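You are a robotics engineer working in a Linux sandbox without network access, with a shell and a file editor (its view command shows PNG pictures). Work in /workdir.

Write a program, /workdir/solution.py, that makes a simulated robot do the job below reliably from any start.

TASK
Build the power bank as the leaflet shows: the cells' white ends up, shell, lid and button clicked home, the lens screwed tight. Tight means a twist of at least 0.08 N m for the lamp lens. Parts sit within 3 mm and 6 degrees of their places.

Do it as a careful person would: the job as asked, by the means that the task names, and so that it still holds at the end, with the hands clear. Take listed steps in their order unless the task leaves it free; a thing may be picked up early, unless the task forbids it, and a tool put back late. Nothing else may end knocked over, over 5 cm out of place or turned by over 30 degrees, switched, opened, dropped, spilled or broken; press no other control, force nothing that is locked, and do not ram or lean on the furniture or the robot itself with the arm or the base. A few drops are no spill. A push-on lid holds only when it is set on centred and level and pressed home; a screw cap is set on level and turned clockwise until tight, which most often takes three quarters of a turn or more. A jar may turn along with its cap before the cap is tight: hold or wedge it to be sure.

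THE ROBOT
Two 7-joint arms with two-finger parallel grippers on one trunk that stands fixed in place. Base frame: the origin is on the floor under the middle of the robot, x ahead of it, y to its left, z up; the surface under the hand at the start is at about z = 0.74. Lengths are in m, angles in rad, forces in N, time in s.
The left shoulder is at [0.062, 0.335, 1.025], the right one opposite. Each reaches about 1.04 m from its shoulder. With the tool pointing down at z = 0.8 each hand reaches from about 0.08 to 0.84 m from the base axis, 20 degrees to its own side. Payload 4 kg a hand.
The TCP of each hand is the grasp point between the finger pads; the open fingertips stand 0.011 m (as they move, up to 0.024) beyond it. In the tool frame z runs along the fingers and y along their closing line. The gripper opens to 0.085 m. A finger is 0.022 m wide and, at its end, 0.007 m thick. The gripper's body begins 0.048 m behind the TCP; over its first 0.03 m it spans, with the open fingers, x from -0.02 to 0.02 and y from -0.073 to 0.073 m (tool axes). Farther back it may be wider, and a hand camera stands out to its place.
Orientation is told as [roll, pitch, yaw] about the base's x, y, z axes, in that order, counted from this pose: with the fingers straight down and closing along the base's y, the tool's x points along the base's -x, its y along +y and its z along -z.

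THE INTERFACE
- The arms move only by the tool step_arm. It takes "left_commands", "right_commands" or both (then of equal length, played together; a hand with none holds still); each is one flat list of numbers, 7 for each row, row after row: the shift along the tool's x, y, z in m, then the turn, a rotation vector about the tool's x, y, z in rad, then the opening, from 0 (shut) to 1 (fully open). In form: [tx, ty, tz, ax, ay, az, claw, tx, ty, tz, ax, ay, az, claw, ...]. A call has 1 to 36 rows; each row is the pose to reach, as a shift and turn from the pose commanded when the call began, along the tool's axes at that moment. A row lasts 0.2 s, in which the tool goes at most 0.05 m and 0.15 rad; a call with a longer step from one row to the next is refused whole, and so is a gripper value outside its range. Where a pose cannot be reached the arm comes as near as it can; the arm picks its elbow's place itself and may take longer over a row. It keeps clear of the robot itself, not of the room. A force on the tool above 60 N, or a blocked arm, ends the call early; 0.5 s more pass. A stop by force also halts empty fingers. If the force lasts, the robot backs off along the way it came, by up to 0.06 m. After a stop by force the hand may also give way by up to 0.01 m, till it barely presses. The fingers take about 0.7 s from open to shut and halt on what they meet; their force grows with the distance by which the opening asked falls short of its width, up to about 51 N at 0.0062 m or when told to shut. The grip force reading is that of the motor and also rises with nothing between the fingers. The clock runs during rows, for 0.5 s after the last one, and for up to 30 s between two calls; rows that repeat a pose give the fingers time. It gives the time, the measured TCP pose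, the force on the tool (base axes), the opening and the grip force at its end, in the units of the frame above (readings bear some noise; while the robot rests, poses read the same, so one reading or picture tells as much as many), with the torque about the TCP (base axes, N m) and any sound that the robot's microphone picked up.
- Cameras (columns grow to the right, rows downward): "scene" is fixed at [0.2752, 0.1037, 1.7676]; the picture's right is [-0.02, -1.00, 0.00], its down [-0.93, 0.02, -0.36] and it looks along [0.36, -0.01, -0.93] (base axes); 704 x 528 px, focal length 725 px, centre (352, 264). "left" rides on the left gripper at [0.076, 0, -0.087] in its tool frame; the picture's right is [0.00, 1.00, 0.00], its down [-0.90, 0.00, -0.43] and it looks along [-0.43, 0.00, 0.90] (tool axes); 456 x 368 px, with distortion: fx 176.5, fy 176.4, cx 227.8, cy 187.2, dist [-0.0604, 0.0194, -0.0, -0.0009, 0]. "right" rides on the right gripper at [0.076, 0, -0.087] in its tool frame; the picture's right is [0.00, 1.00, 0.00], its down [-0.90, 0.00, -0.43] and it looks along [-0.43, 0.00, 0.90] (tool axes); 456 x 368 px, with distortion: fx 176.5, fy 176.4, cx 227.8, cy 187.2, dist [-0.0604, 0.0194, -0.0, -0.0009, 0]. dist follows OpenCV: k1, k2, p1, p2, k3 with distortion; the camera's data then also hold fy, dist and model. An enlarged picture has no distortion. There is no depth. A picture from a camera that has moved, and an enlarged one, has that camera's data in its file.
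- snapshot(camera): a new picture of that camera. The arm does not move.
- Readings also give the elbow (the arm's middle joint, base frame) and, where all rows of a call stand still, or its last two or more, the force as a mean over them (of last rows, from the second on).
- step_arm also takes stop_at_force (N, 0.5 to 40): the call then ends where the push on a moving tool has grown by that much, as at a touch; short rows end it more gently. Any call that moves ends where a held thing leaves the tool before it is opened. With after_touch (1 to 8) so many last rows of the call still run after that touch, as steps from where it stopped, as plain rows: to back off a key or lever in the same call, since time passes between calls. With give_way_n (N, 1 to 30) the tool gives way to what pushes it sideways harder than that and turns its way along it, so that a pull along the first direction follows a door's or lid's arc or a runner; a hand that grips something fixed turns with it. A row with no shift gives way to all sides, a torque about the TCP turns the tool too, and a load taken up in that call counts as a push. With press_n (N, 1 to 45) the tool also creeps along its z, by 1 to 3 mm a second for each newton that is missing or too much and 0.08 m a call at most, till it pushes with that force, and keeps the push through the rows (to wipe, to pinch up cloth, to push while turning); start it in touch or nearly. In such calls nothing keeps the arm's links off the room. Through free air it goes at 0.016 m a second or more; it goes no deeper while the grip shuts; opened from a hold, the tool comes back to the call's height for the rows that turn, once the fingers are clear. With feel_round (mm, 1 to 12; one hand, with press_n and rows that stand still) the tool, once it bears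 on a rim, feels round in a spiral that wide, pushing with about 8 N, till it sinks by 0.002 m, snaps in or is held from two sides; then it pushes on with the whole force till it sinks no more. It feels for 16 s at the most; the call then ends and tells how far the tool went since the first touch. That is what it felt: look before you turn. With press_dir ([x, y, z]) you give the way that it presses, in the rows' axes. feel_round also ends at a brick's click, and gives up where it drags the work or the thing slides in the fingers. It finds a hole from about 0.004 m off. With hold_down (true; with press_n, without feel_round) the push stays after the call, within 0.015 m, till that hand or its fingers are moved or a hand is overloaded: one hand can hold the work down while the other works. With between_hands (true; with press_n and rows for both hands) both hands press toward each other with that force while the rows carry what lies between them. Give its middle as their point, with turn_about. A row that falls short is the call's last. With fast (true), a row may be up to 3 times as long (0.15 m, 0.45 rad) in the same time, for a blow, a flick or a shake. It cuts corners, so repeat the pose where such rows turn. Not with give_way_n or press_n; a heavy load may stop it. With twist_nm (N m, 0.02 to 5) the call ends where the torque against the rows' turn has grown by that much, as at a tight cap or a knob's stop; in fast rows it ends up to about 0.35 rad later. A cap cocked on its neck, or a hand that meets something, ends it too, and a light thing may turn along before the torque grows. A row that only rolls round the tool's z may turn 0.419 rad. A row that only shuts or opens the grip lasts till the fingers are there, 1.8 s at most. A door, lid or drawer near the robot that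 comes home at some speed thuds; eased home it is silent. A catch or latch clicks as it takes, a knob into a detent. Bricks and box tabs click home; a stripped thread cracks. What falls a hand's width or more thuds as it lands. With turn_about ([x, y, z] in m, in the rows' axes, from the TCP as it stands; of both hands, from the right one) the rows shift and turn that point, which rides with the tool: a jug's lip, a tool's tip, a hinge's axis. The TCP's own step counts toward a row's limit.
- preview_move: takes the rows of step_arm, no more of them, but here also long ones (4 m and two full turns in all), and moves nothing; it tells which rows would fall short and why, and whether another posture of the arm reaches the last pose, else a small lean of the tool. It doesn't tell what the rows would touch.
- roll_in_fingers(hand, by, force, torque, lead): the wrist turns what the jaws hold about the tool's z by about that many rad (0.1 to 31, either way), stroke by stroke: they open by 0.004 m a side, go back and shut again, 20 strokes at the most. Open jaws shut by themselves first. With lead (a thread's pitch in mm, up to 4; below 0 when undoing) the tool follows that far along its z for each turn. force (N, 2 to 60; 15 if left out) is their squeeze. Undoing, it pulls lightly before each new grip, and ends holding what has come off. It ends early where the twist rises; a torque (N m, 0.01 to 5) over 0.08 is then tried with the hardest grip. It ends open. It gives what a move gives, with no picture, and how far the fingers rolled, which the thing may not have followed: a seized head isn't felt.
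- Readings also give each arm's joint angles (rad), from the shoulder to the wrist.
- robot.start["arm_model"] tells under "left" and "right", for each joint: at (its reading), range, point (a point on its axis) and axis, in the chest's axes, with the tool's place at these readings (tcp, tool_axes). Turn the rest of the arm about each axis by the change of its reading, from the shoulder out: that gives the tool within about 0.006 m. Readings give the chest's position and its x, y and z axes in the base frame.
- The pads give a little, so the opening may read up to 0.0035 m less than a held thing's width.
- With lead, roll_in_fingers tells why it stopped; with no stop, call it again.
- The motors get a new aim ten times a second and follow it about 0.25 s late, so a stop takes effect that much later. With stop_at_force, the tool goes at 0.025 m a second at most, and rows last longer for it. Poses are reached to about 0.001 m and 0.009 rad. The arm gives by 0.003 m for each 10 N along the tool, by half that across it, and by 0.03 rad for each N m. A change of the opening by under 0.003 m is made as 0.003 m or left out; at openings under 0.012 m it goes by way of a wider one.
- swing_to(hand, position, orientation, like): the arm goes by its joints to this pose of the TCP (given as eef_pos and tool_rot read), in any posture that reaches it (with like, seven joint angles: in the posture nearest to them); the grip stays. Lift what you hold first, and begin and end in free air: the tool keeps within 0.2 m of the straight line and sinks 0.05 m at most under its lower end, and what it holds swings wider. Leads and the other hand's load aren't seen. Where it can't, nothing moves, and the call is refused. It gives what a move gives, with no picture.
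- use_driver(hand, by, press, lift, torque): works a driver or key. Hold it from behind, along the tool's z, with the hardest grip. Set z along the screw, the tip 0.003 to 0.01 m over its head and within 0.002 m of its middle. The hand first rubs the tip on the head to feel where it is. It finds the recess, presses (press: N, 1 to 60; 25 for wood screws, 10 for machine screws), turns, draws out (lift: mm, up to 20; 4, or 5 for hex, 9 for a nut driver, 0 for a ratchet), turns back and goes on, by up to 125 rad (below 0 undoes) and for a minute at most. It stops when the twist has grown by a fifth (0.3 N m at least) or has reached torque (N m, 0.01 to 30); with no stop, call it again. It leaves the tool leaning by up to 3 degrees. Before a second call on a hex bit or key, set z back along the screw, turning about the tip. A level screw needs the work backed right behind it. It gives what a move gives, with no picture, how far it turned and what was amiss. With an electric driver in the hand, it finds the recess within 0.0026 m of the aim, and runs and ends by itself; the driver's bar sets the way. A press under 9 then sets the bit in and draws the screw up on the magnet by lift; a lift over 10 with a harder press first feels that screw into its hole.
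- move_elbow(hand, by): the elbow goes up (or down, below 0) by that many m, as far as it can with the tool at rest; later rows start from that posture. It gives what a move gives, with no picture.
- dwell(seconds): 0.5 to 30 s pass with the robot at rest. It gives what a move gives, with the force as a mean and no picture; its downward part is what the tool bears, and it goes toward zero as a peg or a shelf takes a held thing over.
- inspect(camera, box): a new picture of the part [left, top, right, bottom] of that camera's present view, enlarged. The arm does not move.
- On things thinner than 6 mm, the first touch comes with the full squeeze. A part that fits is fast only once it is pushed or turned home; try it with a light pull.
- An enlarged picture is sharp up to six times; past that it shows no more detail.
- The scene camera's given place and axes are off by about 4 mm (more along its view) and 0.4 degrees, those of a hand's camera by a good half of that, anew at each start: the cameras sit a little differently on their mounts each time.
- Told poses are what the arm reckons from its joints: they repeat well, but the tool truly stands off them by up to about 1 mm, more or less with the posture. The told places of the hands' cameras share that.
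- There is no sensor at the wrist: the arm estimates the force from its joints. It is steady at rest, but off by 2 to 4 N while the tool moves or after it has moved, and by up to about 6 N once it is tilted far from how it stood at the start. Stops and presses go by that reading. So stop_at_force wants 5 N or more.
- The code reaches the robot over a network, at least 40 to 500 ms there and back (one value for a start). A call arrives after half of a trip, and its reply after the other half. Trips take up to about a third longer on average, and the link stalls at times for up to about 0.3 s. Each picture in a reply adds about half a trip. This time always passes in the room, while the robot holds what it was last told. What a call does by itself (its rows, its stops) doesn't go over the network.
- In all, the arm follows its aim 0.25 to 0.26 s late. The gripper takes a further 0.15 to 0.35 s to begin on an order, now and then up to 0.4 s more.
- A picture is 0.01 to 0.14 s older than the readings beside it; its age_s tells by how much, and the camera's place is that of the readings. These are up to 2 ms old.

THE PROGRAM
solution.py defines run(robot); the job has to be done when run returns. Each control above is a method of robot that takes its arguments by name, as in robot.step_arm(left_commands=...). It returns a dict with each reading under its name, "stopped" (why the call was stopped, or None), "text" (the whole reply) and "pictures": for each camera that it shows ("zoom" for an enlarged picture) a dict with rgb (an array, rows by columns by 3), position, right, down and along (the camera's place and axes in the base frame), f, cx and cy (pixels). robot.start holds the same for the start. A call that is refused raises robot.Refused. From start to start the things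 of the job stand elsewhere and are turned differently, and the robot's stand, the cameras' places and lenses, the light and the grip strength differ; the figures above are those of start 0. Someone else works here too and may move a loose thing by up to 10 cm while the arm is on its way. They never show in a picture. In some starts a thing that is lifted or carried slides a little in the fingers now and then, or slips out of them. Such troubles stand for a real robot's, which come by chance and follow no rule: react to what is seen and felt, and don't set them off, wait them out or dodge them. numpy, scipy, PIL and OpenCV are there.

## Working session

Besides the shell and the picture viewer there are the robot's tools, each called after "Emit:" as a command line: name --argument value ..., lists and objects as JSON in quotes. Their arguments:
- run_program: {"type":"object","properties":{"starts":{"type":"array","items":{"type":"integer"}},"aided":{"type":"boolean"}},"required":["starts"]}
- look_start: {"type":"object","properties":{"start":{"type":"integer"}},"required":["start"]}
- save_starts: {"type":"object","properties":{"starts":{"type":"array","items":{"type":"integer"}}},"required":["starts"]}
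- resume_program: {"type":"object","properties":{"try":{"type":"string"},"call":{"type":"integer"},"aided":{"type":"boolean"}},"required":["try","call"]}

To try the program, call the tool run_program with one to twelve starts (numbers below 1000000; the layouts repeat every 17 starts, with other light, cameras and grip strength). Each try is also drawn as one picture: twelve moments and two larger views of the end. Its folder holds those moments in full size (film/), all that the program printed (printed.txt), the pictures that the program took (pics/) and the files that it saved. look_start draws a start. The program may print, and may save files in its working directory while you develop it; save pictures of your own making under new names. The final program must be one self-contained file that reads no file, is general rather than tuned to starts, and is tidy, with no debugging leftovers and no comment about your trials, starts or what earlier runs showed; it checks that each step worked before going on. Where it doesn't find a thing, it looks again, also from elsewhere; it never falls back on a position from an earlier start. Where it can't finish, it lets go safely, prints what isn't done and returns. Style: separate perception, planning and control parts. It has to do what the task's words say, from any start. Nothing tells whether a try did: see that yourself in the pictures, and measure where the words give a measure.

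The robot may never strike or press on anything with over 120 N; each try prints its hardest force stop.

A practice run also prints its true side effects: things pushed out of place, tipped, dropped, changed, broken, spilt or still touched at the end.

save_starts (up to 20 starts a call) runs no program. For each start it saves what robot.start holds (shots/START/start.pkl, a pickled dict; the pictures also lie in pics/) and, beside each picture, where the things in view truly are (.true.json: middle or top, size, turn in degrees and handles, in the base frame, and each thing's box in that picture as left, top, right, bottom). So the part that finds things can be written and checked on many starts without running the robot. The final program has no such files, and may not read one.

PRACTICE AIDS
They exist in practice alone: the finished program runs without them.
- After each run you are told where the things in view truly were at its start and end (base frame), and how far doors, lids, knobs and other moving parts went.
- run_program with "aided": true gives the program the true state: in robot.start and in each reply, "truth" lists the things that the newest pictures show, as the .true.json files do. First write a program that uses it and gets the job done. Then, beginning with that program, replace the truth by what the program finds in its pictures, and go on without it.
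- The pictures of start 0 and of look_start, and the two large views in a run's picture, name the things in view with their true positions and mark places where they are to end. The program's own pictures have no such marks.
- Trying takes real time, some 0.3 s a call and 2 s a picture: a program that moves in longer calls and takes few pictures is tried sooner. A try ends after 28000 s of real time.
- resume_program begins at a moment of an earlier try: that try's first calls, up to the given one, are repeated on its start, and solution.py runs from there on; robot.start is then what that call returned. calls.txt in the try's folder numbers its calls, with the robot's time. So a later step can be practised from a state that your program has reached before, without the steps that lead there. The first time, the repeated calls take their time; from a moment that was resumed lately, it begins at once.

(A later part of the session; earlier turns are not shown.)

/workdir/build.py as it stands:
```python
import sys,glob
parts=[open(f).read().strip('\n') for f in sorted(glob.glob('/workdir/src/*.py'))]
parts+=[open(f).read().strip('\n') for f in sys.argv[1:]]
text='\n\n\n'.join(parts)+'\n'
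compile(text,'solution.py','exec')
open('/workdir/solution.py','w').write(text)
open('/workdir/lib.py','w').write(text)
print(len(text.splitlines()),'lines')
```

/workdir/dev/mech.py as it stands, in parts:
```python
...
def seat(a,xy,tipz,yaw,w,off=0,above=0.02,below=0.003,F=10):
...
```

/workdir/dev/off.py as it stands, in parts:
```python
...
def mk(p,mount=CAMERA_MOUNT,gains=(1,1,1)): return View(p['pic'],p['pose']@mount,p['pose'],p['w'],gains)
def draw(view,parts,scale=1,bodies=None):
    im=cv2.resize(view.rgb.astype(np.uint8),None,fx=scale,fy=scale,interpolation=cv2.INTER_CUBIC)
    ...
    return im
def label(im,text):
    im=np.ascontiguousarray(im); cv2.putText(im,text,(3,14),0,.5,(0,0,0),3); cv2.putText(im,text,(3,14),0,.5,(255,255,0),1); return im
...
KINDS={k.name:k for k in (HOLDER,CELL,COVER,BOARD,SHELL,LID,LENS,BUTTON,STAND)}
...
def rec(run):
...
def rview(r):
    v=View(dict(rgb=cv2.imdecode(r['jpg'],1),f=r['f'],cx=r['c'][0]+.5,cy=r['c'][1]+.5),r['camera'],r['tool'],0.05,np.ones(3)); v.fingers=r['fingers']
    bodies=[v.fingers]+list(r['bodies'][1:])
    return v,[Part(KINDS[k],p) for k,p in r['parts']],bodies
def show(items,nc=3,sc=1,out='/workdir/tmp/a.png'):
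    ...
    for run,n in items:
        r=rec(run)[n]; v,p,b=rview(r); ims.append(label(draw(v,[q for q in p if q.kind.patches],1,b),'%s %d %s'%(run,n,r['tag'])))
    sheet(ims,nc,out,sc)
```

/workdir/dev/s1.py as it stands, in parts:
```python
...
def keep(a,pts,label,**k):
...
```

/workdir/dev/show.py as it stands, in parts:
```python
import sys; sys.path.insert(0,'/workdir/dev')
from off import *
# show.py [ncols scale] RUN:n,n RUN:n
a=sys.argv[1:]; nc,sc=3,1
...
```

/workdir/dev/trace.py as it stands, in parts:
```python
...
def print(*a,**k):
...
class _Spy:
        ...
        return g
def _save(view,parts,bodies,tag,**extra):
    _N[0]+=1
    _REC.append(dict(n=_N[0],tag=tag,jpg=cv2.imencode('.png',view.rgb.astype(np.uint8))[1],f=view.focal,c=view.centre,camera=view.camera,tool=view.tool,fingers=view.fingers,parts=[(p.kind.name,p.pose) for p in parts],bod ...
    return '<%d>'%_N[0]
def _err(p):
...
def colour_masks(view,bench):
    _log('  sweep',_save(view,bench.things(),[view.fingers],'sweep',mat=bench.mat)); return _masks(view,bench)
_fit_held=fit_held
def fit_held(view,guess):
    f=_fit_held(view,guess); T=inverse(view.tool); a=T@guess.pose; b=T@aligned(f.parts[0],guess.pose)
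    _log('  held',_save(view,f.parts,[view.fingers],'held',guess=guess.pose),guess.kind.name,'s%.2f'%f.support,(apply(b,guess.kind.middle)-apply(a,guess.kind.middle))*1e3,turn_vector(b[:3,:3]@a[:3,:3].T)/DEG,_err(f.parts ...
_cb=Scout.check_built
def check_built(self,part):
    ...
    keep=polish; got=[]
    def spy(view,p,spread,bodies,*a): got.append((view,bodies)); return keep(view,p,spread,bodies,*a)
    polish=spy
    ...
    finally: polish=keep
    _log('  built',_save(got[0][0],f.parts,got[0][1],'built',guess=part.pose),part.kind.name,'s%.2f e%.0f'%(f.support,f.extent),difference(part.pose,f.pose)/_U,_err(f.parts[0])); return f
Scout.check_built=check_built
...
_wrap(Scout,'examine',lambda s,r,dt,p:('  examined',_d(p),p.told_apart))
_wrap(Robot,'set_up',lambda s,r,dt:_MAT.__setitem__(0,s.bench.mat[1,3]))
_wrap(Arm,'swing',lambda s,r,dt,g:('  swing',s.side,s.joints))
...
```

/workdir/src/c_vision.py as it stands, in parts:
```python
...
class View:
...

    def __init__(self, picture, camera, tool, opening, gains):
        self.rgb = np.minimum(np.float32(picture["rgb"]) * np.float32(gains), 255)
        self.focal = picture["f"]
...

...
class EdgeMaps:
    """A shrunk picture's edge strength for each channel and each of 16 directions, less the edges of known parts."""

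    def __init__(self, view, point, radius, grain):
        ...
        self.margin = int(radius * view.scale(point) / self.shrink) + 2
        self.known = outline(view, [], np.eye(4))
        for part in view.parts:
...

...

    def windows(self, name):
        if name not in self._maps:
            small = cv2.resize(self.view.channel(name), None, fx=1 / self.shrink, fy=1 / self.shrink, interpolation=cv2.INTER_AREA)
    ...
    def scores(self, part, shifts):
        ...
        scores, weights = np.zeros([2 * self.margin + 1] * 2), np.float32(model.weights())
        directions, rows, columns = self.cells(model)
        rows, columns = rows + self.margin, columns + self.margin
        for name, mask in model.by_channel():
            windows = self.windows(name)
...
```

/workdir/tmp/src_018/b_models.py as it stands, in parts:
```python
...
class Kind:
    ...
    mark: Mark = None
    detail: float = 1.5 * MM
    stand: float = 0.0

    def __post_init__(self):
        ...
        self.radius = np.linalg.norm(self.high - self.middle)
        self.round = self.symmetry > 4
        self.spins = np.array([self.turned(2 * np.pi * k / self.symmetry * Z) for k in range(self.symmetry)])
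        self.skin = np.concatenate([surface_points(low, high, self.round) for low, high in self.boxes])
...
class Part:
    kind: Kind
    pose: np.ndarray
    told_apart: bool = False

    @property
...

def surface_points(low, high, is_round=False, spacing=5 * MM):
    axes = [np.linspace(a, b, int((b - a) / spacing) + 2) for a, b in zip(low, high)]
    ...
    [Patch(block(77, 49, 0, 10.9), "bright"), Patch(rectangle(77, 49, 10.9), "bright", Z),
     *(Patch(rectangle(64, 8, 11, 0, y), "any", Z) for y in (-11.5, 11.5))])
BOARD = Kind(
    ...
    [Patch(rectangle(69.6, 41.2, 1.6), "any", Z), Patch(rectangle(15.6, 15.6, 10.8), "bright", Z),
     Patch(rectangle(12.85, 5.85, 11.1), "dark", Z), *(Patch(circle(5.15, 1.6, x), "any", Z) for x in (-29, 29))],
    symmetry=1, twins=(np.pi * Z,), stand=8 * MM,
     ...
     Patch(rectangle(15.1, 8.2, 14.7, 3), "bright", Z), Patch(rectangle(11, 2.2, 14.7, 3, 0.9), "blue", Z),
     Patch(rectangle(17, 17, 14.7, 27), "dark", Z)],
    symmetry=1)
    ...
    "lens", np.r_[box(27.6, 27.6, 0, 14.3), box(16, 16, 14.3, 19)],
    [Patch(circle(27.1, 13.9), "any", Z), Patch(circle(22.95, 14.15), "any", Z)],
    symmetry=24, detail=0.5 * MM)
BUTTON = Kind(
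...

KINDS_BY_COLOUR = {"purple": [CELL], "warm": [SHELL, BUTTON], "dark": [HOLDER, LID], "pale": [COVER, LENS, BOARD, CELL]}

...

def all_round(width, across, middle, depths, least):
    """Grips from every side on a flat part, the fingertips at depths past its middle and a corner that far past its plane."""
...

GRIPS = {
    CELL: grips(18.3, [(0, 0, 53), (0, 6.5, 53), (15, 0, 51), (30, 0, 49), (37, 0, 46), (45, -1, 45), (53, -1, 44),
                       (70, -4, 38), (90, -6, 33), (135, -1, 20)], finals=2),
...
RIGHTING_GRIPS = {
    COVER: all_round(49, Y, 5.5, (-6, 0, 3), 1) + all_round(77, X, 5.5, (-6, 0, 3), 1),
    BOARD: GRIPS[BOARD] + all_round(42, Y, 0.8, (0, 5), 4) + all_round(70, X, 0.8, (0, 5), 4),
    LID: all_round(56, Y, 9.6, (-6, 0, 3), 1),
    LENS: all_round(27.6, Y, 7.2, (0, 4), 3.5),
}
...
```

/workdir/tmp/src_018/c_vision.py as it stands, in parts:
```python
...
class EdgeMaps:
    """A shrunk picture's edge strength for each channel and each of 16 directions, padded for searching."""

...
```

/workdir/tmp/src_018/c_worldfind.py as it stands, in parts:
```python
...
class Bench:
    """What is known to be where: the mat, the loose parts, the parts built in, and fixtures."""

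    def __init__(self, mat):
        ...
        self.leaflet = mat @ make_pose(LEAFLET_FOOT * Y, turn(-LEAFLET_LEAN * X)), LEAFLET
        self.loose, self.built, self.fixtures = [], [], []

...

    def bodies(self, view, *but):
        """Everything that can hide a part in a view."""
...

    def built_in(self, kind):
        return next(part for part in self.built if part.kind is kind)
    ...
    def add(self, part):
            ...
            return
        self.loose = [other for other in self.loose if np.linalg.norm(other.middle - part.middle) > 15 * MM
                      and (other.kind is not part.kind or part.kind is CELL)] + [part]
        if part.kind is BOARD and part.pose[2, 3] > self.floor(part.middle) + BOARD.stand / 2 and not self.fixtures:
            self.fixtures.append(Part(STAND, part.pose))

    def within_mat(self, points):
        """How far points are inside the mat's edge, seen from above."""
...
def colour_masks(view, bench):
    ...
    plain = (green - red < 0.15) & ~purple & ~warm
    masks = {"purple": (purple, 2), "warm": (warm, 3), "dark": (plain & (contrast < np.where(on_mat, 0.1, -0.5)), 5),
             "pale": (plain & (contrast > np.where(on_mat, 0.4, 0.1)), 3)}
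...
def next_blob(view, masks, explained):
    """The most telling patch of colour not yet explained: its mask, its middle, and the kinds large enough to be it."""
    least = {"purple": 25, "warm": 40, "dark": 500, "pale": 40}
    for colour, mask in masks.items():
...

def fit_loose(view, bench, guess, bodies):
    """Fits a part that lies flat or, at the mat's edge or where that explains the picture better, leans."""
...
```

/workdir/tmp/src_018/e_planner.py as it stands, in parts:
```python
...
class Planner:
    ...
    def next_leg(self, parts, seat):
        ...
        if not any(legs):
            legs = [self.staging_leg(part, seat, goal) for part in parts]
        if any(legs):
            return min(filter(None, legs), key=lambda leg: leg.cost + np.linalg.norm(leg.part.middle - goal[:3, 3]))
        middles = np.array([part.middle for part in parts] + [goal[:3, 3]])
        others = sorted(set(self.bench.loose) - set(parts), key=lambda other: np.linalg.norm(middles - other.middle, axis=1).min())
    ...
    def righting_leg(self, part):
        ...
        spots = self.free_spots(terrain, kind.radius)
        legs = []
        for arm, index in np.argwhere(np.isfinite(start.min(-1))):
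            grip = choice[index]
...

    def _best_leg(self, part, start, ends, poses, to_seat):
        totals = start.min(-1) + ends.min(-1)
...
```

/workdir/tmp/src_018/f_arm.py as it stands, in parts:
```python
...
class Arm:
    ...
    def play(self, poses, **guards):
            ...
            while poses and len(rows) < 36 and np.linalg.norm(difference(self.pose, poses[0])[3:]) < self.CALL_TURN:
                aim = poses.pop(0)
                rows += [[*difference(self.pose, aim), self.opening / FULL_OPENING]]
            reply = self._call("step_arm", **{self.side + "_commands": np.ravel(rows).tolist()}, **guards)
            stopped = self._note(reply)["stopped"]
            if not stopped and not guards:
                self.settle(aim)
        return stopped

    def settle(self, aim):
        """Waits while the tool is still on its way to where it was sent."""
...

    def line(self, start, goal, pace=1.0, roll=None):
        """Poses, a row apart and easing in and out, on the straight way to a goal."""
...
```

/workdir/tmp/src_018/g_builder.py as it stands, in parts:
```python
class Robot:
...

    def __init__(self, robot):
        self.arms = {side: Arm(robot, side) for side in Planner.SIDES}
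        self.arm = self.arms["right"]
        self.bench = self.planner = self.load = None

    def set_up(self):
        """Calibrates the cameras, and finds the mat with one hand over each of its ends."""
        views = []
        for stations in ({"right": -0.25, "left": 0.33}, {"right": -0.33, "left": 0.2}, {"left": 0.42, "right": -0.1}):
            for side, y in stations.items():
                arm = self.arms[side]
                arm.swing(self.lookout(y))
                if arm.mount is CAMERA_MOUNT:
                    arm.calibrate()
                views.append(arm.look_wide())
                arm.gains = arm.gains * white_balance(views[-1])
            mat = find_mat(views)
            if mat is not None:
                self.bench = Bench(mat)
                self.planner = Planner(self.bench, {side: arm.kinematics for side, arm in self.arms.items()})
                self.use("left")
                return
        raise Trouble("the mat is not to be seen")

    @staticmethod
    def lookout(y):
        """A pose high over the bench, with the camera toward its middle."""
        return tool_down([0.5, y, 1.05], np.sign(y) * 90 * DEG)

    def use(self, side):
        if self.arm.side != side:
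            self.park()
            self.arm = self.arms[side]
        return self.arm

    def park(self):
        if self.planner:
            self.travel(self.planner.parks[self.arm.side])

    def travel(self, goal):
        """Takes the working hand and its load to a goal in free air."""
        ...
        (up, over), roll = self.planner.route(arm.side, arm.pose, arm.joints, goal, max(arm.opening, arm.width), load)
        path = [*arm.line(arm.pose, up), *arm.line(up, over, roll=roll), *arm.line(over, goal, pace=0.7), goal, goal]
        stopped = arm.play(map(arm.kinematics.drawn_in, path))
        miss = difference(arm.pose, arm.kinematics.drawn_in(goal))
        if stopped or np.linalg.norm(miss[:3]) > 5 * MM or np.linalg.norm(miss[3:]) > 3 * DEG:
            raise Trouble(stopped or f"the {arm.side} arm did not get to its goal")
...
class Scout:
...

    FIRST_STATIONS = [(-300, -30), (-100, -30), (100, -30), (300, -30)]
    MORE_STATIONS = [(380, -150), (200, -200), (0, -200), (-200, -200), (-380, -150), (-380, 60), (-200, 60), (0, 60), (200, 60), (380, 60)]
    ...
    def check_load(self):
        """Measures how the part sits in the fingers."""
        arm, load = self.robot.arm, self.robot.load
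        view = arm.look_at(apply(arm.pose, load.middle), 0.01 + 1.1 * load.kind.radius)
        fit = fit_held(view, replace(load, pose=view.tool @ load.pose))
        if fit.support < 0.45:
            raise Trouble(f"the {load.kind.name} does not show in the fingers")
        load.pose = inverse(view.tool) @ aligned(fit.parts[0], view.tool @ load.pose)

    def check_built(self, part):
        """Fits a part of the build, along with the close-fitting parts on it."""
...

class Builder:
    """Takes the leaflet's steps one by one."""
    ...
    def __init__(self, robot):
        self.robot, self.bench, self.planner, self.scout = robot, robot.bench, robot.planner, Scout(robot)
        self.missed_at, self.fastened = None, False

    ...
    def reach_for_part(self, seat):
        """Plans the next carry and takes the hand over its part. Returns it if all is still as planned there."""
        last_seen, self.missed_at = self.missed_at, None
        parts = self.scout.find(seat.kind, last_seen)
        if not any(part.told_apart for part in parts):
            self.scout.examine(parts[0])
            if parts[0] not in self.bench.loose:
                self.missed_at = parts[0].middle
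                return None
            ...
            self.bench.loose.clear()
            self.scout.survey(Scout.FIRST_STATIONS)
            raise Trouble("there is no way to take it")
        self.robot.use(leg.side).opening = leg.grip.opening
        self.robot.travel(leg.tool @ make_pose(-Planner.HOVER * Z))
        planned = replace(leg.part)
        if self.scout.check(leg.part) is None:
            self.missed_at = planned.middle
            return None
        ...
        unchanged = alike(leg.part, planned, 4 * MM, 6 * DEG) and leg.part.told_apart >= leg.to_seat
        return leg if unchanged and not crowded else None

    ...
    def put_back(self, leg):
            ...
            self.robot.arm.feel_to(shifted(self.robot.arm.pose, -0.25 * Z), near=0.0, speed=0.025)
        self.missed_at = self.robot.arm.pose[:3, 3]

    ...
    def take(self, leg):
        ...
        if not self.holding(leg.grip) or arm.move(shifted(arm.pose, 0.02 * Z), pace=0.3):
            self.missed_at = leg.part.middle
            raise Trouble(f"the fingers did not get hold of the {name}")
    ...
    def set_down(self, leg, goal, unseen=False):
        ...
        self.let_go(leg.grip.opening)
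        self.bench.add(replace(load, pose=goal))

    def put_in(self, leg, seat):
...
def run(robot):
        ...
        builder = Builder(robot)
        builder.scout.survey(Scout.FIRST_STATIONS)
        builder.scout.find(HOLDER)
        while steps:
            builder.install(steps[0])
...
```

View /workdir/tmp/a.png

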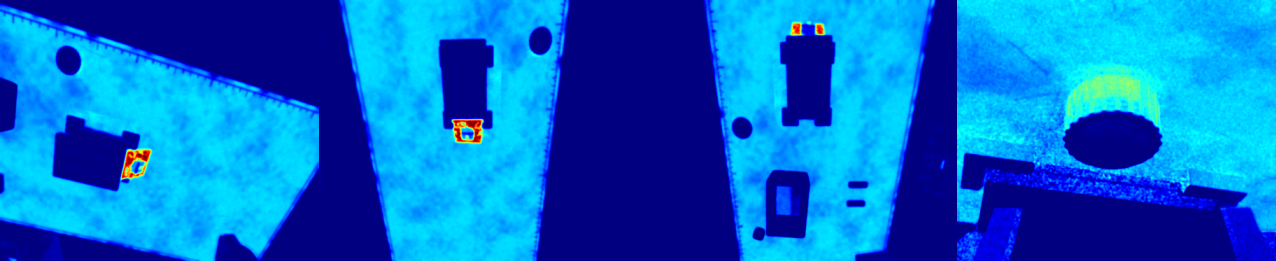

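```bash
cd /workdir && cat > tmp/ed.py <<'E'
class Ed:
    def __init__(s,p): s.p='/workdir/'+p; s.s=open(s.p).read()
    def rep(s,a,b,all=False):
        assert s.s.count(a)>=1,('missing',a)
        assert all or s.s.count(a)==1,('many',a)
        s.s=s.s.replace(a,b); return s
    def cut(s,a,b,new):
        i=s.s.index(a); j=s.s.index(b,i+1) if b else len(s.s); s.s=s.s[:i]+new+s.s[j:]; return s
    def __enter__(s): return s
    def __exit__(s,t,*a):
        if t is None: open(s.p,'w').write(s.s)
E
cat > tmp/e1.py <<'E'
from ed import Ed
with Ed('src/c_vision.py') as e:
    e.rep(', less the edges of known parts."""',', padded for searching."""')
    e.cut('        self.known = outline','\n    def windows','')
    e.rep('''        directions, rows, columns = self.cells(model)
        rows, columns = rows + self.margin, columns + self.margin
''','''        directions = np.round(np.arctan2(model.outward[:, 1], model.outward[:, 0]) * 8 / np.pi).astype(int) % 16
        columns, rows = np.round((self.view.project(model.points) + 0.5) / self.shrink - 0.5).astype(int).T + self.margin
''')
with Ed('src/b_models.py') as e:
    e.rep('    detail: float = 1.5 * MM\n','    grain: float = 1.5 * MM\n')
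    e.rep('''        self.round = self.symmetry > 4
''','''        self.grain = min(self.grain, self.radius / 22)
        self.round = self.symmetry > 4
''')
    e.rep('''    kind: Kind
    pose: np.ndarray
    told_apart: bool = False
''','''    """A part is doubtful while it fits the pictures poorly and has not been studied from several sides."""
    kind: Kind
    pose: np.ndarray
    told_apart: bool = False
    doubtful: bool = False
    studied: bool = False
''')
    e.rep('''     *(Patch(rectangle(64, 8, 11, 0, y), "any", Z) for y in (-11.5, 11.5))])''',
'''     *(Patch(rectangle(64, 8, 11, 0, y), "any", Z) for y in (-11.5, 11.5)), *side_faces(77, 49, 0, 10.9),
     Patch(rectangle(77, 49, 0), "any", -Z), *(Patch(circle(20.5, 0, *pocket), "dark", -Z) for pocket in POCKETS)])''')
    e.rep('''*(Patch(circle(5.15, 1.6, x), "any", Z) for x in (-29, 29))],''','''*(Patch(circle(5.15, 1.6, x), "any", Z) for x in (-29, 29)),
     Patch(rectangle(69.6, 41.2, 0), "any", -Z), *(Patch(circle(5.15, 0, x), "any", -Z) for x in (-29, 29))],''')
    e.rep('''     Patch(rectangle(17, 17, 14.7, 27), "dark", Z)],''','''     Patch(rectangle(17, 17, 14.7, 27), "dark", Z), *side_faces(84, 56, 4.3, 14.7),
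     Patch(rectangle(78, 50, 0), "any", -Z, (0.5, 1)), Patch(rectangle(74, 46, 0), "any", -Z, (0.5, 1))],''')
    e.rep('''    [Patch(circle(27.1, 13.9), "any", Z), Patch(circle(22.95, 14.15), "any", Z)],
    symmetry=24, detail=0.5 * MM)''','''    [Patch(circle(27.1, 13.9), "any", Z), Patch(circle(22.95, 14.15), "any", Z),
     Patch(cylinder(27.4, 0, 13.9), "any", Z, (-1, 0.5)), Patch(circle(27.1, 0), "any", -Z), Patch(circle(18, 0), "any", -Z)],
    symmetry=24, grain=0.5 * MM)''')
    e.rep('''def surface_points(''','''def side_faces(length, width, bottom, top):
    """The four sides of a block, which only count when they are seen nearly square on."""
    corners = block(length, width, bottom, top)
    return [Patch(corners[corners @ normal > 0], "any", normal, (0.8, 1)) for normal in (X, -X, Y, -Y)]


def surface_points(''')
    e.rep('''KINDS_BY_COLOUR = {"purple": [CELL], "warm": [SHELL, BUTTON], "dark": [HOLDER, LID], "pale": [COVER, LENS, BOARD, CELL]}''',
'''KINDS_BY_COLOUR = {"purple": [CELL], "warm": [SHELL, BUTTON], "green": [BOARD], "dark": [HOLDER, LID, LENS],
                   "pale": [COVER, LENS, CELL]}''')
    e.rep('''def all_round(width, across, middle, depths, least):''','''def all_round(width, across, middle, depths, least):''')
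    e.rep('''    LID: all_round(56, Y, 9.6, (-6, 0, 3), 1),''','''    LID: all_round(56, Y, 9.6, (-6, 0, 3), 1) + pinches(14.7, 56, 84),''')
    e.rep('''all_round(77, X, 5.5, (-6, 0, 3), 1),''','''all_round(77, X, 5.5, (-6, 0, 3), 1) + pinches(11, 49, 77),''')
    e.rep('''all_round(70, X, 0.8, (0, 5), 4),''','''all_round(70, X, 0.8, (0, 5), 4) + pinches(1.6, 42, 70),''')
    e.rep('''GRIPS = {
    CELL''','''def pinches(thickness, width, length):
    """Grips by the faces of a flat part, over each of its edges."""
    return [replace(grip, cost=1.0) for top, size in ((Y, width), (-Y, width), (X, length), (-X, length))
            for grip in grips(thickness, [(0, 0, size / 2 - 10), (30, -3, size / 2 - 8)], 0, Z, top, (0, 0, thickness / 2))]


GRIPS = {
    CELL''')
with Ed('src/c_worldfind.py') as e:
    e.rep('''the parts built in, and fixtures."""''','''the parts built in, fixtures, and spots not made out."""''')
    e.rep('self.loose, self.built, self.fixtures = [], [], []','self.loose, self.built, self.fixtures, self.puzzles = [], [], [], []')
    e.cut('    def bodies(self','    def built_in','')
    e.rep('''        self.loose = [other for other in self.loose if np.linalg.norm(other.middle - part.middle) > 15 * MM
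                      and (other.kind is not part.kind or part.kind is CELL)] + [part]
        if part.kind is BOARD and part.pose[2, 3] > self.floor(part.middle) + BOARD.stand / 2 and not self.fixtures:''',
'''        self.loose = [other for other in self.loose if np.linalg.norm(other.middle - part.middle) > 15 * MM
                      and (other.kind is not part.kind or part.kind is CELL or part.doubtful)] + [part]
        if part.kind is BOARD and part.pose[2, 3] > self.floor(part.middle) + BOARD.stand / 2 and not self.fixtures:''')
    e.rep('''    def within_mat(''','''    def leads(self, kind):
        """Points where there may be a part of this kind that is not known for sure."""
        return ([part.middle for part in self.loose if part.kind is kind and part.doubtful]
                + [spot for spot, kinds in self.puzzles if kind in kinds])

    def within_mat(''')
    e.rep('''"warm": (warm, 3), "dark": (plain''','''"warm": (warm, 3), "green": (green - red > 0.62, 2),
             "dark": (plain''')
    e.rep('''"warm": 40, "dark": 500,''','''"warm": 40, "green": 100, "dark": 200,''')
    e.cut('def fit_loose(',None,'''def fit_loose(view, bench, guess):
    """Fits a part that lies flat or, at the mat's edge or where that explains the picture better, leans."""
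    flat = polish(view, [guess], slack((4, 4, 0.7), (0.2, 0.2, 8)))
    on_edge = bench.on_edge(flat.parts[0])
    if flat.support < 0.2 or not on_edge and flat.support > 0.7:
        return flat
    leaning = flat
    for height in (3, 1, 0.5):
        leaning = refine([view], [bench.settled(leaning.parts[0], view.eye)], slack((3, 3, height), 6), reaches=(6, 4, 3))
    return leaning if leaning.support > flat.support + (0.03 if on_edge else 0.15) else flat


def identify(view, bench, kinds, point):
    """The fit of a resting part of one of these kinds that best explains the picture round a point."""
    fits = [fit_loose(view, bench, guess) for kind in kinds for guess in
            search([view], resting_guesses(view, bench, kind, view.project(point)), 8 * MM + 0.45 * kind.radius, kind.grain)]
    return max(fits, key=lambda fit: fit.evidence)


def tumbled_guesses(kind, floor_point):
    """A part above a point, in attitudes some 15 degrees apart that give it all its different looks."""
    tops = [turn(azimuth * Z) @ turn(polar * Y) @ Z for polar in np.arange(0, 181, 15) * DEG for azimuth in
            np.linspace(0, 2 * np.pi / kind.symmetry, int(23 * np.sin(polar) / kind.symmetry) + 1, endpoint=False)]
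    return [Part(kind, kind.resting(top, yaw, floor_point)) for top in tops for yaw in np.arange(0, 360, 15) * DEG]


def has_room(part, bench, others):
    """Whether a part can be where it is: not in the floor, nor inside another."""
    skin, core = part.skin, apply(part.pose, part.kind.boxes[0].mean(0))
    inside = [((boxes[:, 0] < local) & (local < boxes[:, 1])).all(1).any()
              for pose, boxes in (other.body for other in others) for local in [apply(inverse(pose), core)]]
    return not any(inside) and (skin[:, 2] - bench.floor(skin, -4 * MM)).min() > -4 * MM


def locate(views, bench, kind, point, hints):
    """The best fit to several views of a part near a point, in any attitude, on the floor or on what stands there."""
    radius, grain, others = 15 * MM + 0.6 * kind.radius, kind.radius / 15, views[0].parts
    tops = [part.skin[:, 2].max() for part in others if np.linalg.norm((part.middle - point)[:2]) < radius + part.kind.radius]
    starts = list(hints)
    for level in {float(bench.floor(point)), *[top for top in [max(tops, default=0)] if top > MAT_TOP + 15 * MM]}:
        guesses = tumbled_guesses(kind, np.r_[point[:2], level])
        found = search(views, guesses, radius, grain, depths=np.arange(-9 * MM, 22 * MM, 2 * grain), tries=40)
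        starts += [part for part in found if has_room(part, bench, others)][:8]
    fits = []
    for start in starts:
        guesses = [replace(start, pose=start.pose @ kind.turned(vector)) for vector in grid(*[(-6 * DEG, 0, 6 * DEG)] * 3)]
        nearer = search(views, guesses, 2 * grain, kind.grain, depths=np.linspace(-3, 3, 7) * grain, tries=1)
        fits.append(refine(views, nearer, slack(4, 8)))
    return max((fit for fit in fits if has_room(fit.parts[0], bench, others)), key=lambda fit: fit.evidence, default=Fit([]))
''')
with Ed('src/e_planner.py') as e:
    e.rep('''            legs = [self.staging_leg(part, seat, goal) for part in parts]
''','''            legs = [self.staging_leg(part, seat, goal) for part in parts]
        if not any(legs):
            legs = [self.righting_leg(part) for part in parts if part.kind in RIGHTING_GRIPS and part.pose[2, 2] < 0.98]
''')
    e.cut('        legs = []\n        for arm, index in np.argwhere','    def _best_leg','''        options = [(arm, index, self.righted(kind, choice[index], most))
                   for arm, index in np.argwhere(np.isfinite(start.min(-1))) for most in np.array([58, 47, 36]) * DEG]
        costs = [start[arm, index].min() + 4 * angle_between(held[:3, 2], Z) for arm, index, held in options]
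        for best in np.argsort(costs):
            arm, index, held = options[best]
            poses = np.reshape([make_pose(spot, turn(yaw * Z)) @ held for spot in spots for yaw in self.YAWS], (-1, 4, 4))
            ends = self.hold_costs(kind, poses, terrain, 60 * DEG, choice=[choice[index]])[:, arm, 0, 0]
            ends += np.linalg.norm(poses[:, :3, 3] - part.middle, axis=1) + (self.bench.within_mat(poses[:, :3, 3]) < 0)
            if np.isfinite(ends).any():
                spin = kind.spins[start[arm, index].argmin()]
                return Leg(part, self.SIDES[arm], choice[index], spin, poses[ends.argmin()], False, costs[best])
        return None

    @staticmethod
    def righted(kind, grip, most_tilt):
        """The most upright pose, just touching the floor at the origin, of a part in a hand that tilts no more than that."""
        back = -grip.tool[:3, 2]
        way = turn_vector(turn_onto(back, Z))
        held = make_pose(rotation=turn_onto(turn(way * min(1, most_tilt / (np.linalg.norm(way) + 1e-9))) @ back, Z))
        fingers = apply(held @ grip.tool, np.r_[finger_cloud(grip.width), finger_cloud(grip.opening)])
        lowest = min(apply(held, kind.skin)[:, 2].min(), fingers[:, 2].min() - 1.5 * MM)
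        return shifted(held, -apply(held, kind.middle) * [1, 1, 0] - lowest * Z)

''')
with Ed('src/f_arm.py') as e:
    e.rep('''                aim = poses.pop(0)
                rows += [[*difference(self.pose, aim), self.opening / FULL_OPENING]]''','''                rows += [[*difference(self.pose, poses.pop(0)), self.opening / FULL_OPENING]]''')
    e.rep('''            if not stopped and not guards:
                self.settle(aim)
''','')
    e.cut('    def settle(','    def line(','')
with Ed('src/g_builder.py') as e:
    e.rep('''        path = [*arm.line(arm.pose, up), *arm.line(up, over, roll=roll), *arm.line(over, goal, pace=0.7), goal, goal]
        stopped = arm.play(map(arm.kinematics.drawn_in, path))
        miss = difference(arm.pose, arm.kinematics.drawn_in(goal))
''','''        reach = arm.kinematics.drawn_in
        stopped = arm.play(map(reach, [*arm.line(arm.pose, up), *arm.line(up, over, roll=roll), over]))
        stopped = stopped or arm.play(map(reach, [*arm.line(arm.pose, goal, pace=0.7), goal, goal]))
        miss = difference(arm.pose, reach(goal))
''')
    e.cut('    def __init__(self, robot):\n        self.robot, self.bench = robot, robot.bench\n','class Builder','''    def __init__(self, robot):
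        self.robot, self.bench = robot, robot.bench

    def look(self, point, radius, *subjects):
        """A view round a point, that knows what may hide the subjects in it."""
        view, load = self.robot.arm.look_at(point, radius), self.robot.load
        view.parts = [part for part in self.bench.things(*subjects) if np.linalg.norm((part.middle - point)[:2]) < 0.2]
        view.parts += [replace(load, pose=view.tool @ load.pose)] if load else []
        return view

    def sweep(self, point, radius):
        """Identifies whatever shows round a point and is not known yet; returns the parts that it found."""
        bench, load, found = self.bench, self.robot.load, []
        view = self.robot.arm.look(point + box_corners([-radius, -radius, 0], [radius, radius, 0]))
        held = [(view.tool @ load.pose, load.kind.boxes)] if load else []
        masks = colour_masks(view, bench)
        explained = silhouette(view, held + [part.body for part in bench.things()], 6 * MM)
        explained |= np.linalg.norm(view.on_plane(np.indices(view.size).T, MAT_TOP) - point, axis=-1) > 1.5 * radius
        for _ in range(25):
            blob = next_blob(view, masks, explained)
            if blob is None:
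                break
            pixels, middle, kinds = blob
            part = self.make_out(view.on_plane(middle, MAT_TOP + 0.02), kinds)
            found += [part] if part else []
            shape = silhouette(view, [part.body] if part else [], 6 * MM)
            explained |= shape if (shape & pixels).sum() > 0.2 * pixels.sum() else shape | pixels
        return found

    def make_out(self, spot, kinds):
        """Notes and returns the part of one of these kinds that rests at a spot; if none does, notes the spot."""
        kinds = [kind for kind in kinds if kind is CELL or not any(part.kind is kind for part in self.bench.built)]
        if not kinds:
            return None
        view = self.look(spot, 0.012 + 1.3 * max(kind.radius for kind in kinds))
        fit = identify(view, self.bench, kinds, spot)
        if fit.support < self.LIKELY:
            self.bench.puzzles.append((spot, kinds))
            return None
        part = replace(fit.parts[0], doubtful=fit.support < self.SURE)
        tell_apart([view], part)
        self.bench.add(part)
        return part

    def sweep_at(self, station, height):
        point = apply(self.bench.mat, np.r_[station, 0] * MM)
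        if self.robot.go_and_look(point, height, 90 * DEG * np.sign(station[0] + 1), 8 * DEG):
            self.sweep(point, 0.5 * height)

    def survey(self):
        """Finds what is on the bench, and the holder above all."""
        for station in self.STATIONS:
            if station in self.STATIONS[:4] or not self.bench.built:
                self.sweep_at(*station)
        if not self.bench.built:
            raise Trouble("the holder is not to be seen")

    def study(self, kind, spot):
        """Looks from three sides for a part that may lie at a spot in any attitude; tells whether it is there."""
        bench, radius = self.bench, 25 * MM + 1.5 * kind.radius
        hints = [part for part in bench.loose if part.doubtful and np.linalg.norm(part.middle - spot) < kind.radius]
        views = [self.look(spot, radius, *hints) for bearing in np.array([180, 70, -70]) * DEG
                 if self.robot.go_and_look(spot, 0.22, bearing, 22 * DEG)]
        fit = locate(views, bench, kind, spot, [part for part in hints if part.kind is kind]) if views else Fit([])
        bench.puzzles = [(other, [k for k in kinds if k is not kind or np.linalg.norm(other - spot) > 25 * MM])
                         for other, kinds in bench.puzzles]
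        if fit.support < self.LIKELY:
            return False
        part = Part(kind, fit.pose, studied=True)
        tell_apart(views, part)
        bench.loose = [other for other in bench.loose if other not in hints]
        bench.add(part)
        return True

    def follow_leads(self, kind, leads, studied):
        """Studies one spot after another, but for those studied already, until a part of this kind is found."""
        for spot in leads:
            if all(np.linalg.norm(spot - other) > 25 * MM for other in studied):
                studied.append(spot)
                if self.study(kind, spot):
                    return

    def find(self, kind, last_seen=None):
        """The loose parts of a kind. One is sought where it was last seen, and everywhere if none is known for sure."""
        def known(doubtful=False):
            return [part for part in self.bench.loose if part.kind is kind and part.doubtful == doubtful]

        studied = []
        if last_seen is not None:
            point = np.r_[last_seen[:2], MAT_TOP]
            for part in self.sweep(point, 0.15) if self.robot.go_and_look(point, 0.32, np.pi, 15 * DEG) else []:
                part.doubtful |= part.kind is kind
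            leads = sorted(self.bench.leads(kind), key=lambda lead: np.linalg.norm(lead - point))
            leads += [point + 0.02 * Z, self.bench.built[-1].middle]
            self.follow_leads(kind, [lead for lead in leads if np.linalg.norm(lead - point) < 0.2], studied)
        for station in [None, *self.STATIONS]:
            if station and not known():
                self.sweep_at(*station)
            if not known():
                self.follow_leads(kind, self.bench.leads(kind), studied)
        if not known() + known(doubtful=True):
            raise Trouble(f"no {kind.name} is to be seen")
        return known() or known(doubtful=True)

    def check(self, part):
        """Looks closely at a loose part and brings its pose up to date; returns the view, or None if the part is gone."""
        view = self.look(part.middle, 0.012 + 1.2 * part.kind.radius, part)
        kept = refine([view], [part], slack((2, 2, 0.7), 1.5))
        fit = identify(view, self.bench, [part.kind], part.middle)
        if kept.support > fit.support + (-0.1 if part.studied else 0.05):
            fit = kept
        if fit.support < self.LIKELY:
            self.bench.loose.remove(part)
            return None
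        seen = Part(part.kind, aligned(fit.parts[0], part.pose))
        unmoved = alike(seen, part, 6 * MM, 15 * DEG)
        part.pose, part.told_apart, part.studied = seen.pose, part.told_apart and unmoved, part.studied and unmoved
        part.doubtful = fit.support < self.SURE and not part.studied
        tell_apart([view], part)
        return view

    def examine(self, part):
        """Looks at a part from its sides until it is clear which way round it is."""
        views, facing = [], part.pose[:3, 1 if abs(part.pose[2, 1]) < 0.7 else 0]
        bearings = np.arctan2(facing[1], facing[0]) + np.array([0, 180, 90, 270]) * DEG
        for bearing in [*sorted(bearings[:2], key=np.cos), *sorted(bearings[2:], key=np.cos)]:
            if not part.told_apart and part in self.bench.loose and self.robot.go_and_look(part.middle, 0.25, bearing, 30 * DEG):
                views += filter(None, [self.check(part)])
        if views:
            tell_apart(views, part)

    def check_load(self):
        """Measures how the part sits in the fingers."""
        arm, load = self.robot.arm, self.robot.load
        view = arm.look_at(apply(arm.pose, load.middle), 0.01 + 1.1 * load.kind.radius)
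        fit = fit_held(view, replace(load, pose=view.tool @ load.pose))
        if fit.support < self.LIKELY:
            raise Trouble(f"the {load.kind.name} does not show in the fingers")
        load.pose = inverse(view.tool) @ aligned(fit.parts[0], view.tool @ load.pose)

    def check_built(self, part):
        """Fits a part of the build, along with the close-fitting parts on it."""
        built = self.bench.built
        group = [part] + [other for other in built[built.index(part) + 1:] if other.kind is not CELL]
        return polish(self.look(part.middle, 0.008 + 1.1 * part.kind.radius, *group), group, slack((2, 2, 0.5), (0.3, 0.3, 2)))

    def confirm(self, part):
        """Whether a part that was just built in shows in its place, from where the hand is or else from elsewhere."""
        for bearing in (None, np.pi, np.pi / 2, -np.pi / 2):
            if bearing is None or self.robot.go_and_look(part.middle, 0.2, bearing, 10 * DEG):
                fit = self.check_built(part)
                if fit.support > 0.55 and alike(fit.parts[0], part, 3 * MM, 6 * DEG):
                    return True
        return False


''')
    e.cut('    FIRST_STATIONS = ','\n    def __init__','''    LIKELY, SURE = 0.48, 0.7
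    STATIONS = [((x, -30), 0.39) for x in (-300, -100, 100, 300)] + [
        (place, 0.3) for place in [(380, -150), (200, -200), (0, -200), (-200, -200), (-380, -150),
                                   (-380, 60), (-200, 60), (0, 60), (200, 60), (380, 60)]]
''')
    e.rep('            self.scout.survey(Scout.FIRST_STATIONS)\n','            self.scout.survey()\n')
    e.rep('''        builder.scout.survey(Scout.FIRST_STATIONS)
        builder.scout.find(HOLDER)
''','''        builder.scout.survey()
''')
    e.rep('''        if not any(part.told_apart for part in parts):
''','''        if not any(part.told_apart or part.studied for part in parts):
''')
    e.rep('''        planned = replace(leg.part)
''','''        planned = replace(leg.part)
''')
    e.rep('''        return leg if unchanged and not crowded else None''','''        return leg if unchanged and not crowded and leg.part.doubtful <= planned.doubtful else None''')
    e.rep('''        arm, load = self.robot.arm, self.robot.load
        self.robot.travel(shifted(goal @ inverse(load.pose), 0.06 * Z))
        if not unseen:
            if self.scout.sweep(np.r_[apply(goal, load.kind.middle)[:2], MAT_TOP], 0.08):
                raise Trouble("something has come to where it was to be set down")
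            self.scout.check_load()
''','''        arm, load = self.robot.arm, self.robot.load
        spot, will_tip = apply(goal, load.kind.middle), np.abs(goal[2, :3] @ np.transpose(load.kind.tops)).max() < 0.99
        self.robot.travel(shifted(goal @ inverse(load.pose), 0.06 * Z))
        if not unseen and self.scout.sweep(np.r_[spot[:2], MAT_TOP], 0.08):
            raise Trouble("something has come to where it was to be set down")
        if not unseen and not will_tip:
            self.scout.check_load()
''')
    e.rep('''        self.bench.add(replace(load, pose=goal))
''','''        if will_tip:
            self.missed_at = spot
        else:
            self.bench.add(replace(load, pose=goal))
''')
    e.rep('if fit.support < 0.45:\n            raise Trouble(f"the {base','if fit.support < Scout.LIKELY:\n            raise Trouble(f"the {base')
E
cd tmp && python3 e1.py && cd .. && python3 build.py && grep -n "detail\|bodies" src/*.py | cut -c1-140
```

```text
1852 lines
src/c_worldfind.py:98:def silhouette(view, bodies, margin=0.0):
src/c_worldfind.py:100:    for pose, boxes in bodies:
```

```bash
cd /workdir && cat > tmp/e2.py <<'E'
from ed import Ed
with Ed('src/g_builder.py') as e:
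    e.rep('np.abs(goal[2, :3] @ np.transpose(load.kind.tops)).max() < 0.99','0.1 < abs(goal[2, 2]) < 0.99')
    e.rep('if not any(part.told_apart or part.studied for part in parts):','if not any(part.told_apart for part in parts):')
    e.cut('    def find(self, kind, last_seen=None):','    def check(self','''    def seek_near(self, kind, last_seen):
        """Seeks a part that has been moved or has fallen: round where it was last seen, and on the build if that is near."""
        point = np.r_[last_seen[:2], MAT_TOP]
        if self.robot.go_and_look(point, 0.32, np.pi, 15 * DEG):
            for part in self.sweep(point, 0.15):
                part.doubtful |= part.kind is kind
        leads = sorted(self.bench.leads(kind), key=lambda lead: np.linalg.norm(lead - point))
        leads += [self.bench.built[-1].middle, point + 0.02 * Z]
        self.follow_leads(kind, [lead for lead in leads if np.linalg.norm((lead - point)[:2]) < 0.18], [])

    def find(self, kind):
        """The loose parts of a kind. If none is known for sure, one is sought all over the bench."""
        def known(doubtful=False):
            return [part for part in self.bench.loose if part.kind is kind and part.doubtful == doubtful]

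        studied = []
        for station in [None, *self.STATIONS]:
            if station and not known():
                self.sweep_at(*station)
            if not known():
                self.follow_leads(kind, self.bench.leads(kind), studied)
        if not known() + known(doubtful=True):
            raise Trouble(f"no {kind.name} is to be seen")
        return known() or known(doubtful=True)

''')
    e.rep('''        last_seen, self.missed_at = self.missed_at, None
        parts = self.scout.find(seat.kind, last_seen)
''','''        while self.missed:
            self.scout.seek_near(*self.missed.pop())
        parts = self.scout.find(seat.kind)
''')
    e.rep('self.missed_at, self.fastened = None, False','self.missed, self.fastened = [], False')
    e.rep('self.missed_at = parts[0].middle','self.missed.append((seat.kind, parts[0].middle))')
    e.rep('self.missed_at = planned.middle','self.missed.append((planned.kind, planned.middle))')
    e.rep('self.missed_at = self.robot.arm.pose[:3, 3]','self.missed.append((leg.part.kind, self.robot.arm.pose[:3, 3]))')
    e.rep('self.missed_at = leg.part.middle','self.missed.append((leg.part.kind, leg.part.middle))')
    e.rep('self.missed_at = spot','self.missed.append((load.kind, spot))')
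with Ed('dev/off.py') as e:
    e.cut('def draw(','def label','''def draw(view,parts,scale=1):
    im=cv2.resize(view.rgb.astype(np.uint8),None,fx=scale,fy=scale,interpolation=cv2.INTER_CUBIC)
    if parts:
        m=visible_outline(view,parts)
        for p in view.project(m.points): cv2.circle(im,tuple(np.round(((p+.5)*scale-.5)*16).astype(int)),14,(255,0,255),-1,cv2.LINE_AA,4)
    return im
''')
    e.rep('''    bodies=[v.fingers]+list(r['bodies'][1:])
    return v,[Part(KINDS[k],p) for k,p in r['parts']],bodies''','''    if 'others' in r: v.parts=[Part(KINDS[k],p) for k,p in r['others']]
    else: v.parts=[Part(k,p) for p,b in r['bodies'] for k in KINDS.values() if k.boxes.shape==b.shape and np.allclose(k.boxes,b)]
    return v,[Part(KINDS[k],p) for k,p in r['parts']]''')
    e.rep("v,p,b=rview(r); ims.append(label(draw(v,[q for q in p if q.kind.patches],1,b)","v,p=rview(r); ims.append(label(draw(v,[q for q in p if q.kind.patches],1)")
    e.s+='''def terr(p,truth):
    ts=[t for t in truth or [] if p.kind.name in t['name'] and (p.kind is not CELL or 'lith' in t['name'])]
    if not ts: return np.full(3,np.nan),np.nan
    t=min(ts,key=lambda t:np.linalg.norm(p.middle-t['centre'])); return (p.middle-t['centre'])*1e3,t['tilt']
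def tilt(p): return round(angle_between(p.pose[:3,2],Z)/DEG)
'''
with Ed('dev/trace.py') as e:
    e.rep("def _save(view,parts,bodies,tag,**extra):","def _save(view,parts,tag,**extra):")
    e.rep("bodies=bodies,truth","others=[(p.kind.name,p.pose) for p in view.parts],truth")
    e.cut("def identify(view","_masks=","""def identify(view,bench,kinds,point):
    f=_identify(view,bench,kinds,point); p=f.parts[0]
    _log('  identify',_save(view,[p],'identify',kinds=[k.name for k in kinds],point=point,mat=bench.mat),_d(p),'s%.2f'%f.support,_err(p) if f.support>.4 else len(kinds)); return f
_locate=locate
def locate(views,bench,kind,point,hints):
    t0=_time.process_time(); f=_locate(views,bench,kind,point,hints)
    _log('  LOCATE',kind.name,*[_save(v,f.parts,'locate',kind=kind.name,point=point,mat=bench.mat,hints=[h.pose for h in hints],call0=_CALLS[0]) for v in views],*([_d(f.parts[0]),'s%.2f e%.0f'%(f.support,f.extent),_err(f.parts[0])] if f.parts else []),'%.0fs'%(_time.process_time()-t0)); return f
""")
    e.rep("_save(view,bench.things(),[view.fingers],'sweep'","_save(view,bench.things(),'sweep'")
    e.rep("_save(view,f.parts,[view.fingers],'held'","_save(view,f.parts,'held'")
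    e.rep("def spy(view,p,spread,bodies,*a): got.append((view,bodies)); return keep(view,p,spread,bodies,*a)","def spy(view,*a): got.append(view); return keep(view,*a)")
    e.rep("_save(got[0][0],f.parts,got[0][1],'built'","_save(got[0],f.parts,'built'")
    e.rep("_wrap(Robot,'set_up'","_wrap(Scout,'check',lambda s,r,dt,p:('  checked',_d(p),_err(p),'doubt' if p.doubtful else '','' if r else 'GONE') if p.studied or p.doubtful or not r else None)\n_wrap(Robot,'set_up'")
E
cd tmp && python3 e2.py && cd .. && python3 build.py && cat > dev/t_reg.py <<'E'
# regression of identify / fit_held on recorded views
import sys; sys.path.insert(0,'/workdir/dev')
from off import *
import os,collections
S=collections.defaultdict(list); t0=time.time()
for path in sorted(sum((glob.glob('/workdir/runs/'+a) for a in sys.argv[1:]),[])):
    run=os.path.basename(path)
    for n,r in rec(run).items():
        if r['tag']=='identify' and r['parts']:
            v,(old,)=rview(r); b=Bench(r['mat']); f=identify(v,b,[KINDS[k] for k in r['kinds']],r['point'])
        elif r['tag']=='held':
            v,(old,)=rview(r); f=fit_held(v,Part(old.kind,r['guess']))
        else: continue
        p=f.parts[0]; e,t=terr(p,r['truth']); eo,_=terr(old,r['truth'])
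        S[r['tag'],old.kind.name].append(f.support)
        if p.kind is not old.kind or np.linalg.norm(p.middle-old.middle)>.7*MM or f.support<.7: print(run,n,r['tag'],old.kind.name,p.kind.name,'s%.2f'%f.support,'new',e.round(1),tilt(p),'old',eo.round(1),tilt(old),'true',t)
for k in sorted(S): print(k,len(S[k]),np.percentile(S[k],[0,10,50]).round(2))
print(time.time()-t0)
E
(python3 dev/t_reg.py '018_start3*' > tmp/o1.txt 2>&1 &  python3 dev/t_reg.py '018_start4*' > tmp/o2.txt 2>&1; wait; cat tmp/o1.txt tmp/o2.txt | grep -v "start38.*cover")
```

```text
1856 lines
018_start35 3 identify cell cell s0.98 new [-0.2  0.5 -0. ] 0 old [0.4 3.6 1.2] 6 true 0
018_start37 14 identify button button s0.93 new [-0.8  0.1 -1. ] 93 old [-2.7  1.4 -1.1] 3 true 22
018_start37 65 identify board board s0.86 new [0.1 0.7 0.6] 0 old [ 0.8 -0.3  2.7] 1 true 0
018_start37 91 identify lens lens s0.56 new [-0.3  1.6  0.7] 2 old [-0.4  1.6  0.7] 1 true 15
018_start37 93 identify lens lens s0.57 new [-0.2  1.2  0. ] 8 old [-0.2  1.3  0.3] 3 true 15
018_start37 96 held lens lens s0.66 new [2.1 0.9 2.8] 5 old [2.2 1.  3. ] 4 true 11
018_start38 15 identify shell shell s0.67 new [-1.4 -4.1 14. ] 90 old [-1.4 -4.1 14. ] 90 true 90
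018_start38 20 identify shell shell s0.55 new [  3.6 -13.   14. ] 90 old [  3.6 -13.   14. ] 90 true 90
('held', 'board') 4 [0.87 0.88 0.89]
('held', 'button') 4 [1. 1. 1.]
('held', 'cell') 21 [0.85 0.98 1.  ]
('held', 'cover') 5 [0.84 0.87 0.95]
('held', 'lens') 3 [0.66 0.68 0.74]
('held', 'lid') 4 [0.93 0.93 0.95]
('held', 'shell') 4 [0.81 0.81 0.82]
('identify', 'board') 7 [0.81 0.84 0.98]
('identify', 'button') 8 [0.83 0.9  0.99]
('identify', 'cell') 49 [0.92 0.96 0.97]
('identify', 'cover') 22 [0.52 0.54 0.86]
('identify', 'holder') 3 [1. 1. 1.]
('identify', 'lens') 7 [0.56 0.57 0.86]
('identify', 'lid') 7 [0.84 0.87 0.92]
('identify', 'shell') 11 [0.55 0.67 0.99]
55.5053915977478
018_start41 6 identify cell cell s0.64 new [ 0.  -0.7  0.6] 0 old [ 0.  -0.7  0.6] 0 true 0
018_start41 12 identify cell cell s0.68 new [ 0.2 -0.8  0.7] 0 old [ 0.2 -0.8  0.7] 0 true 0
018_start41 15 identify shell shell s0.68 new [ 1.4 -5.9 14. ] 90 old [0.  0.  0.8] 90 true 90
018_start44 2 identify cell cell s0.82 new [ 0.3 -0.  -0.1] 90 old [ 0.3  0.2 -0.8] 90 true 90
018_start44 4 identify cover cover s0.99 new [0.4 0.6 0.5] 0 old [0.2 3.7 0.5] 0 true 0
018_start44 110 identify cell cell s0.52 new [156.6  -9.5 -27.8] 90 old [156.6  -6.6 -27.8] 90 true 0
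018_start46 4 identify cover cover s0.55 new [-0.  -0.3  0.7] 0 old [-0.  -0.3  0.7] 0 true 0
018_start46 17 identify lens lens s0.63 new [-1.   0.3 -1. ] 8 old [-1.   0.3 -1. ] 8 true 14
018_start46 97 identify lens lens s0.54 new [-0.  -0.9 -1.1] 3 old [ 0.4 -0.6 -0.2] 6 true 14
018_start47 4 identify cover cover s0.54 new [0.2 0.2 1.7] 0 old [0.2 0.2 1.7] 0 true 0
018_start47 5 identify cell cell s0.64 new [ 0.4 -0.1  0.6] 0 old [ 0.4 -0.1  0.6] 0 true 0
('held', 'board') 8 [0.8  0.83 0.89]
('held', 'button') 6 [1. 1. 1.]
('held', 'cell') 44 [0.86 0.96 1.  ]
('held', 'cover') 7 [0.92 0.93 0.95]
('held', 'lens') 7 [0.75 0.75 0.79]
('held', 'lid') 7 [0.93 0.93 0.95]
('held', 'shell') 13 [0.77 0.79 0.88]
('identify', 'board') 14 [0.87 0.9  0.97]
('identify', 'button') 13 [0.82 0.95 1.  ]
('identify', 'cell') 88 [0.52 0.92 0.98]
('identify', 'cover') 14 [0.54 0.66 0.96]
('identify', 'holder') 5 [1. 1. 1.]
('identify', 'lens') 14 [0.54 0.69 0.88]
('identify', 'lid') 14 [0.77 0.86 0.93]
('identify', 'shell') 22 [0.68 0.92 0.99]
69.34120178222656
```

```bash
cd /workdir && python3 dev/show.py 4 0.8 018_start38:15,20 018_start41:15,6 018_start46:4 018_start47:4 018_start37:96 018_start44:110
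```

```text
(no output)
```

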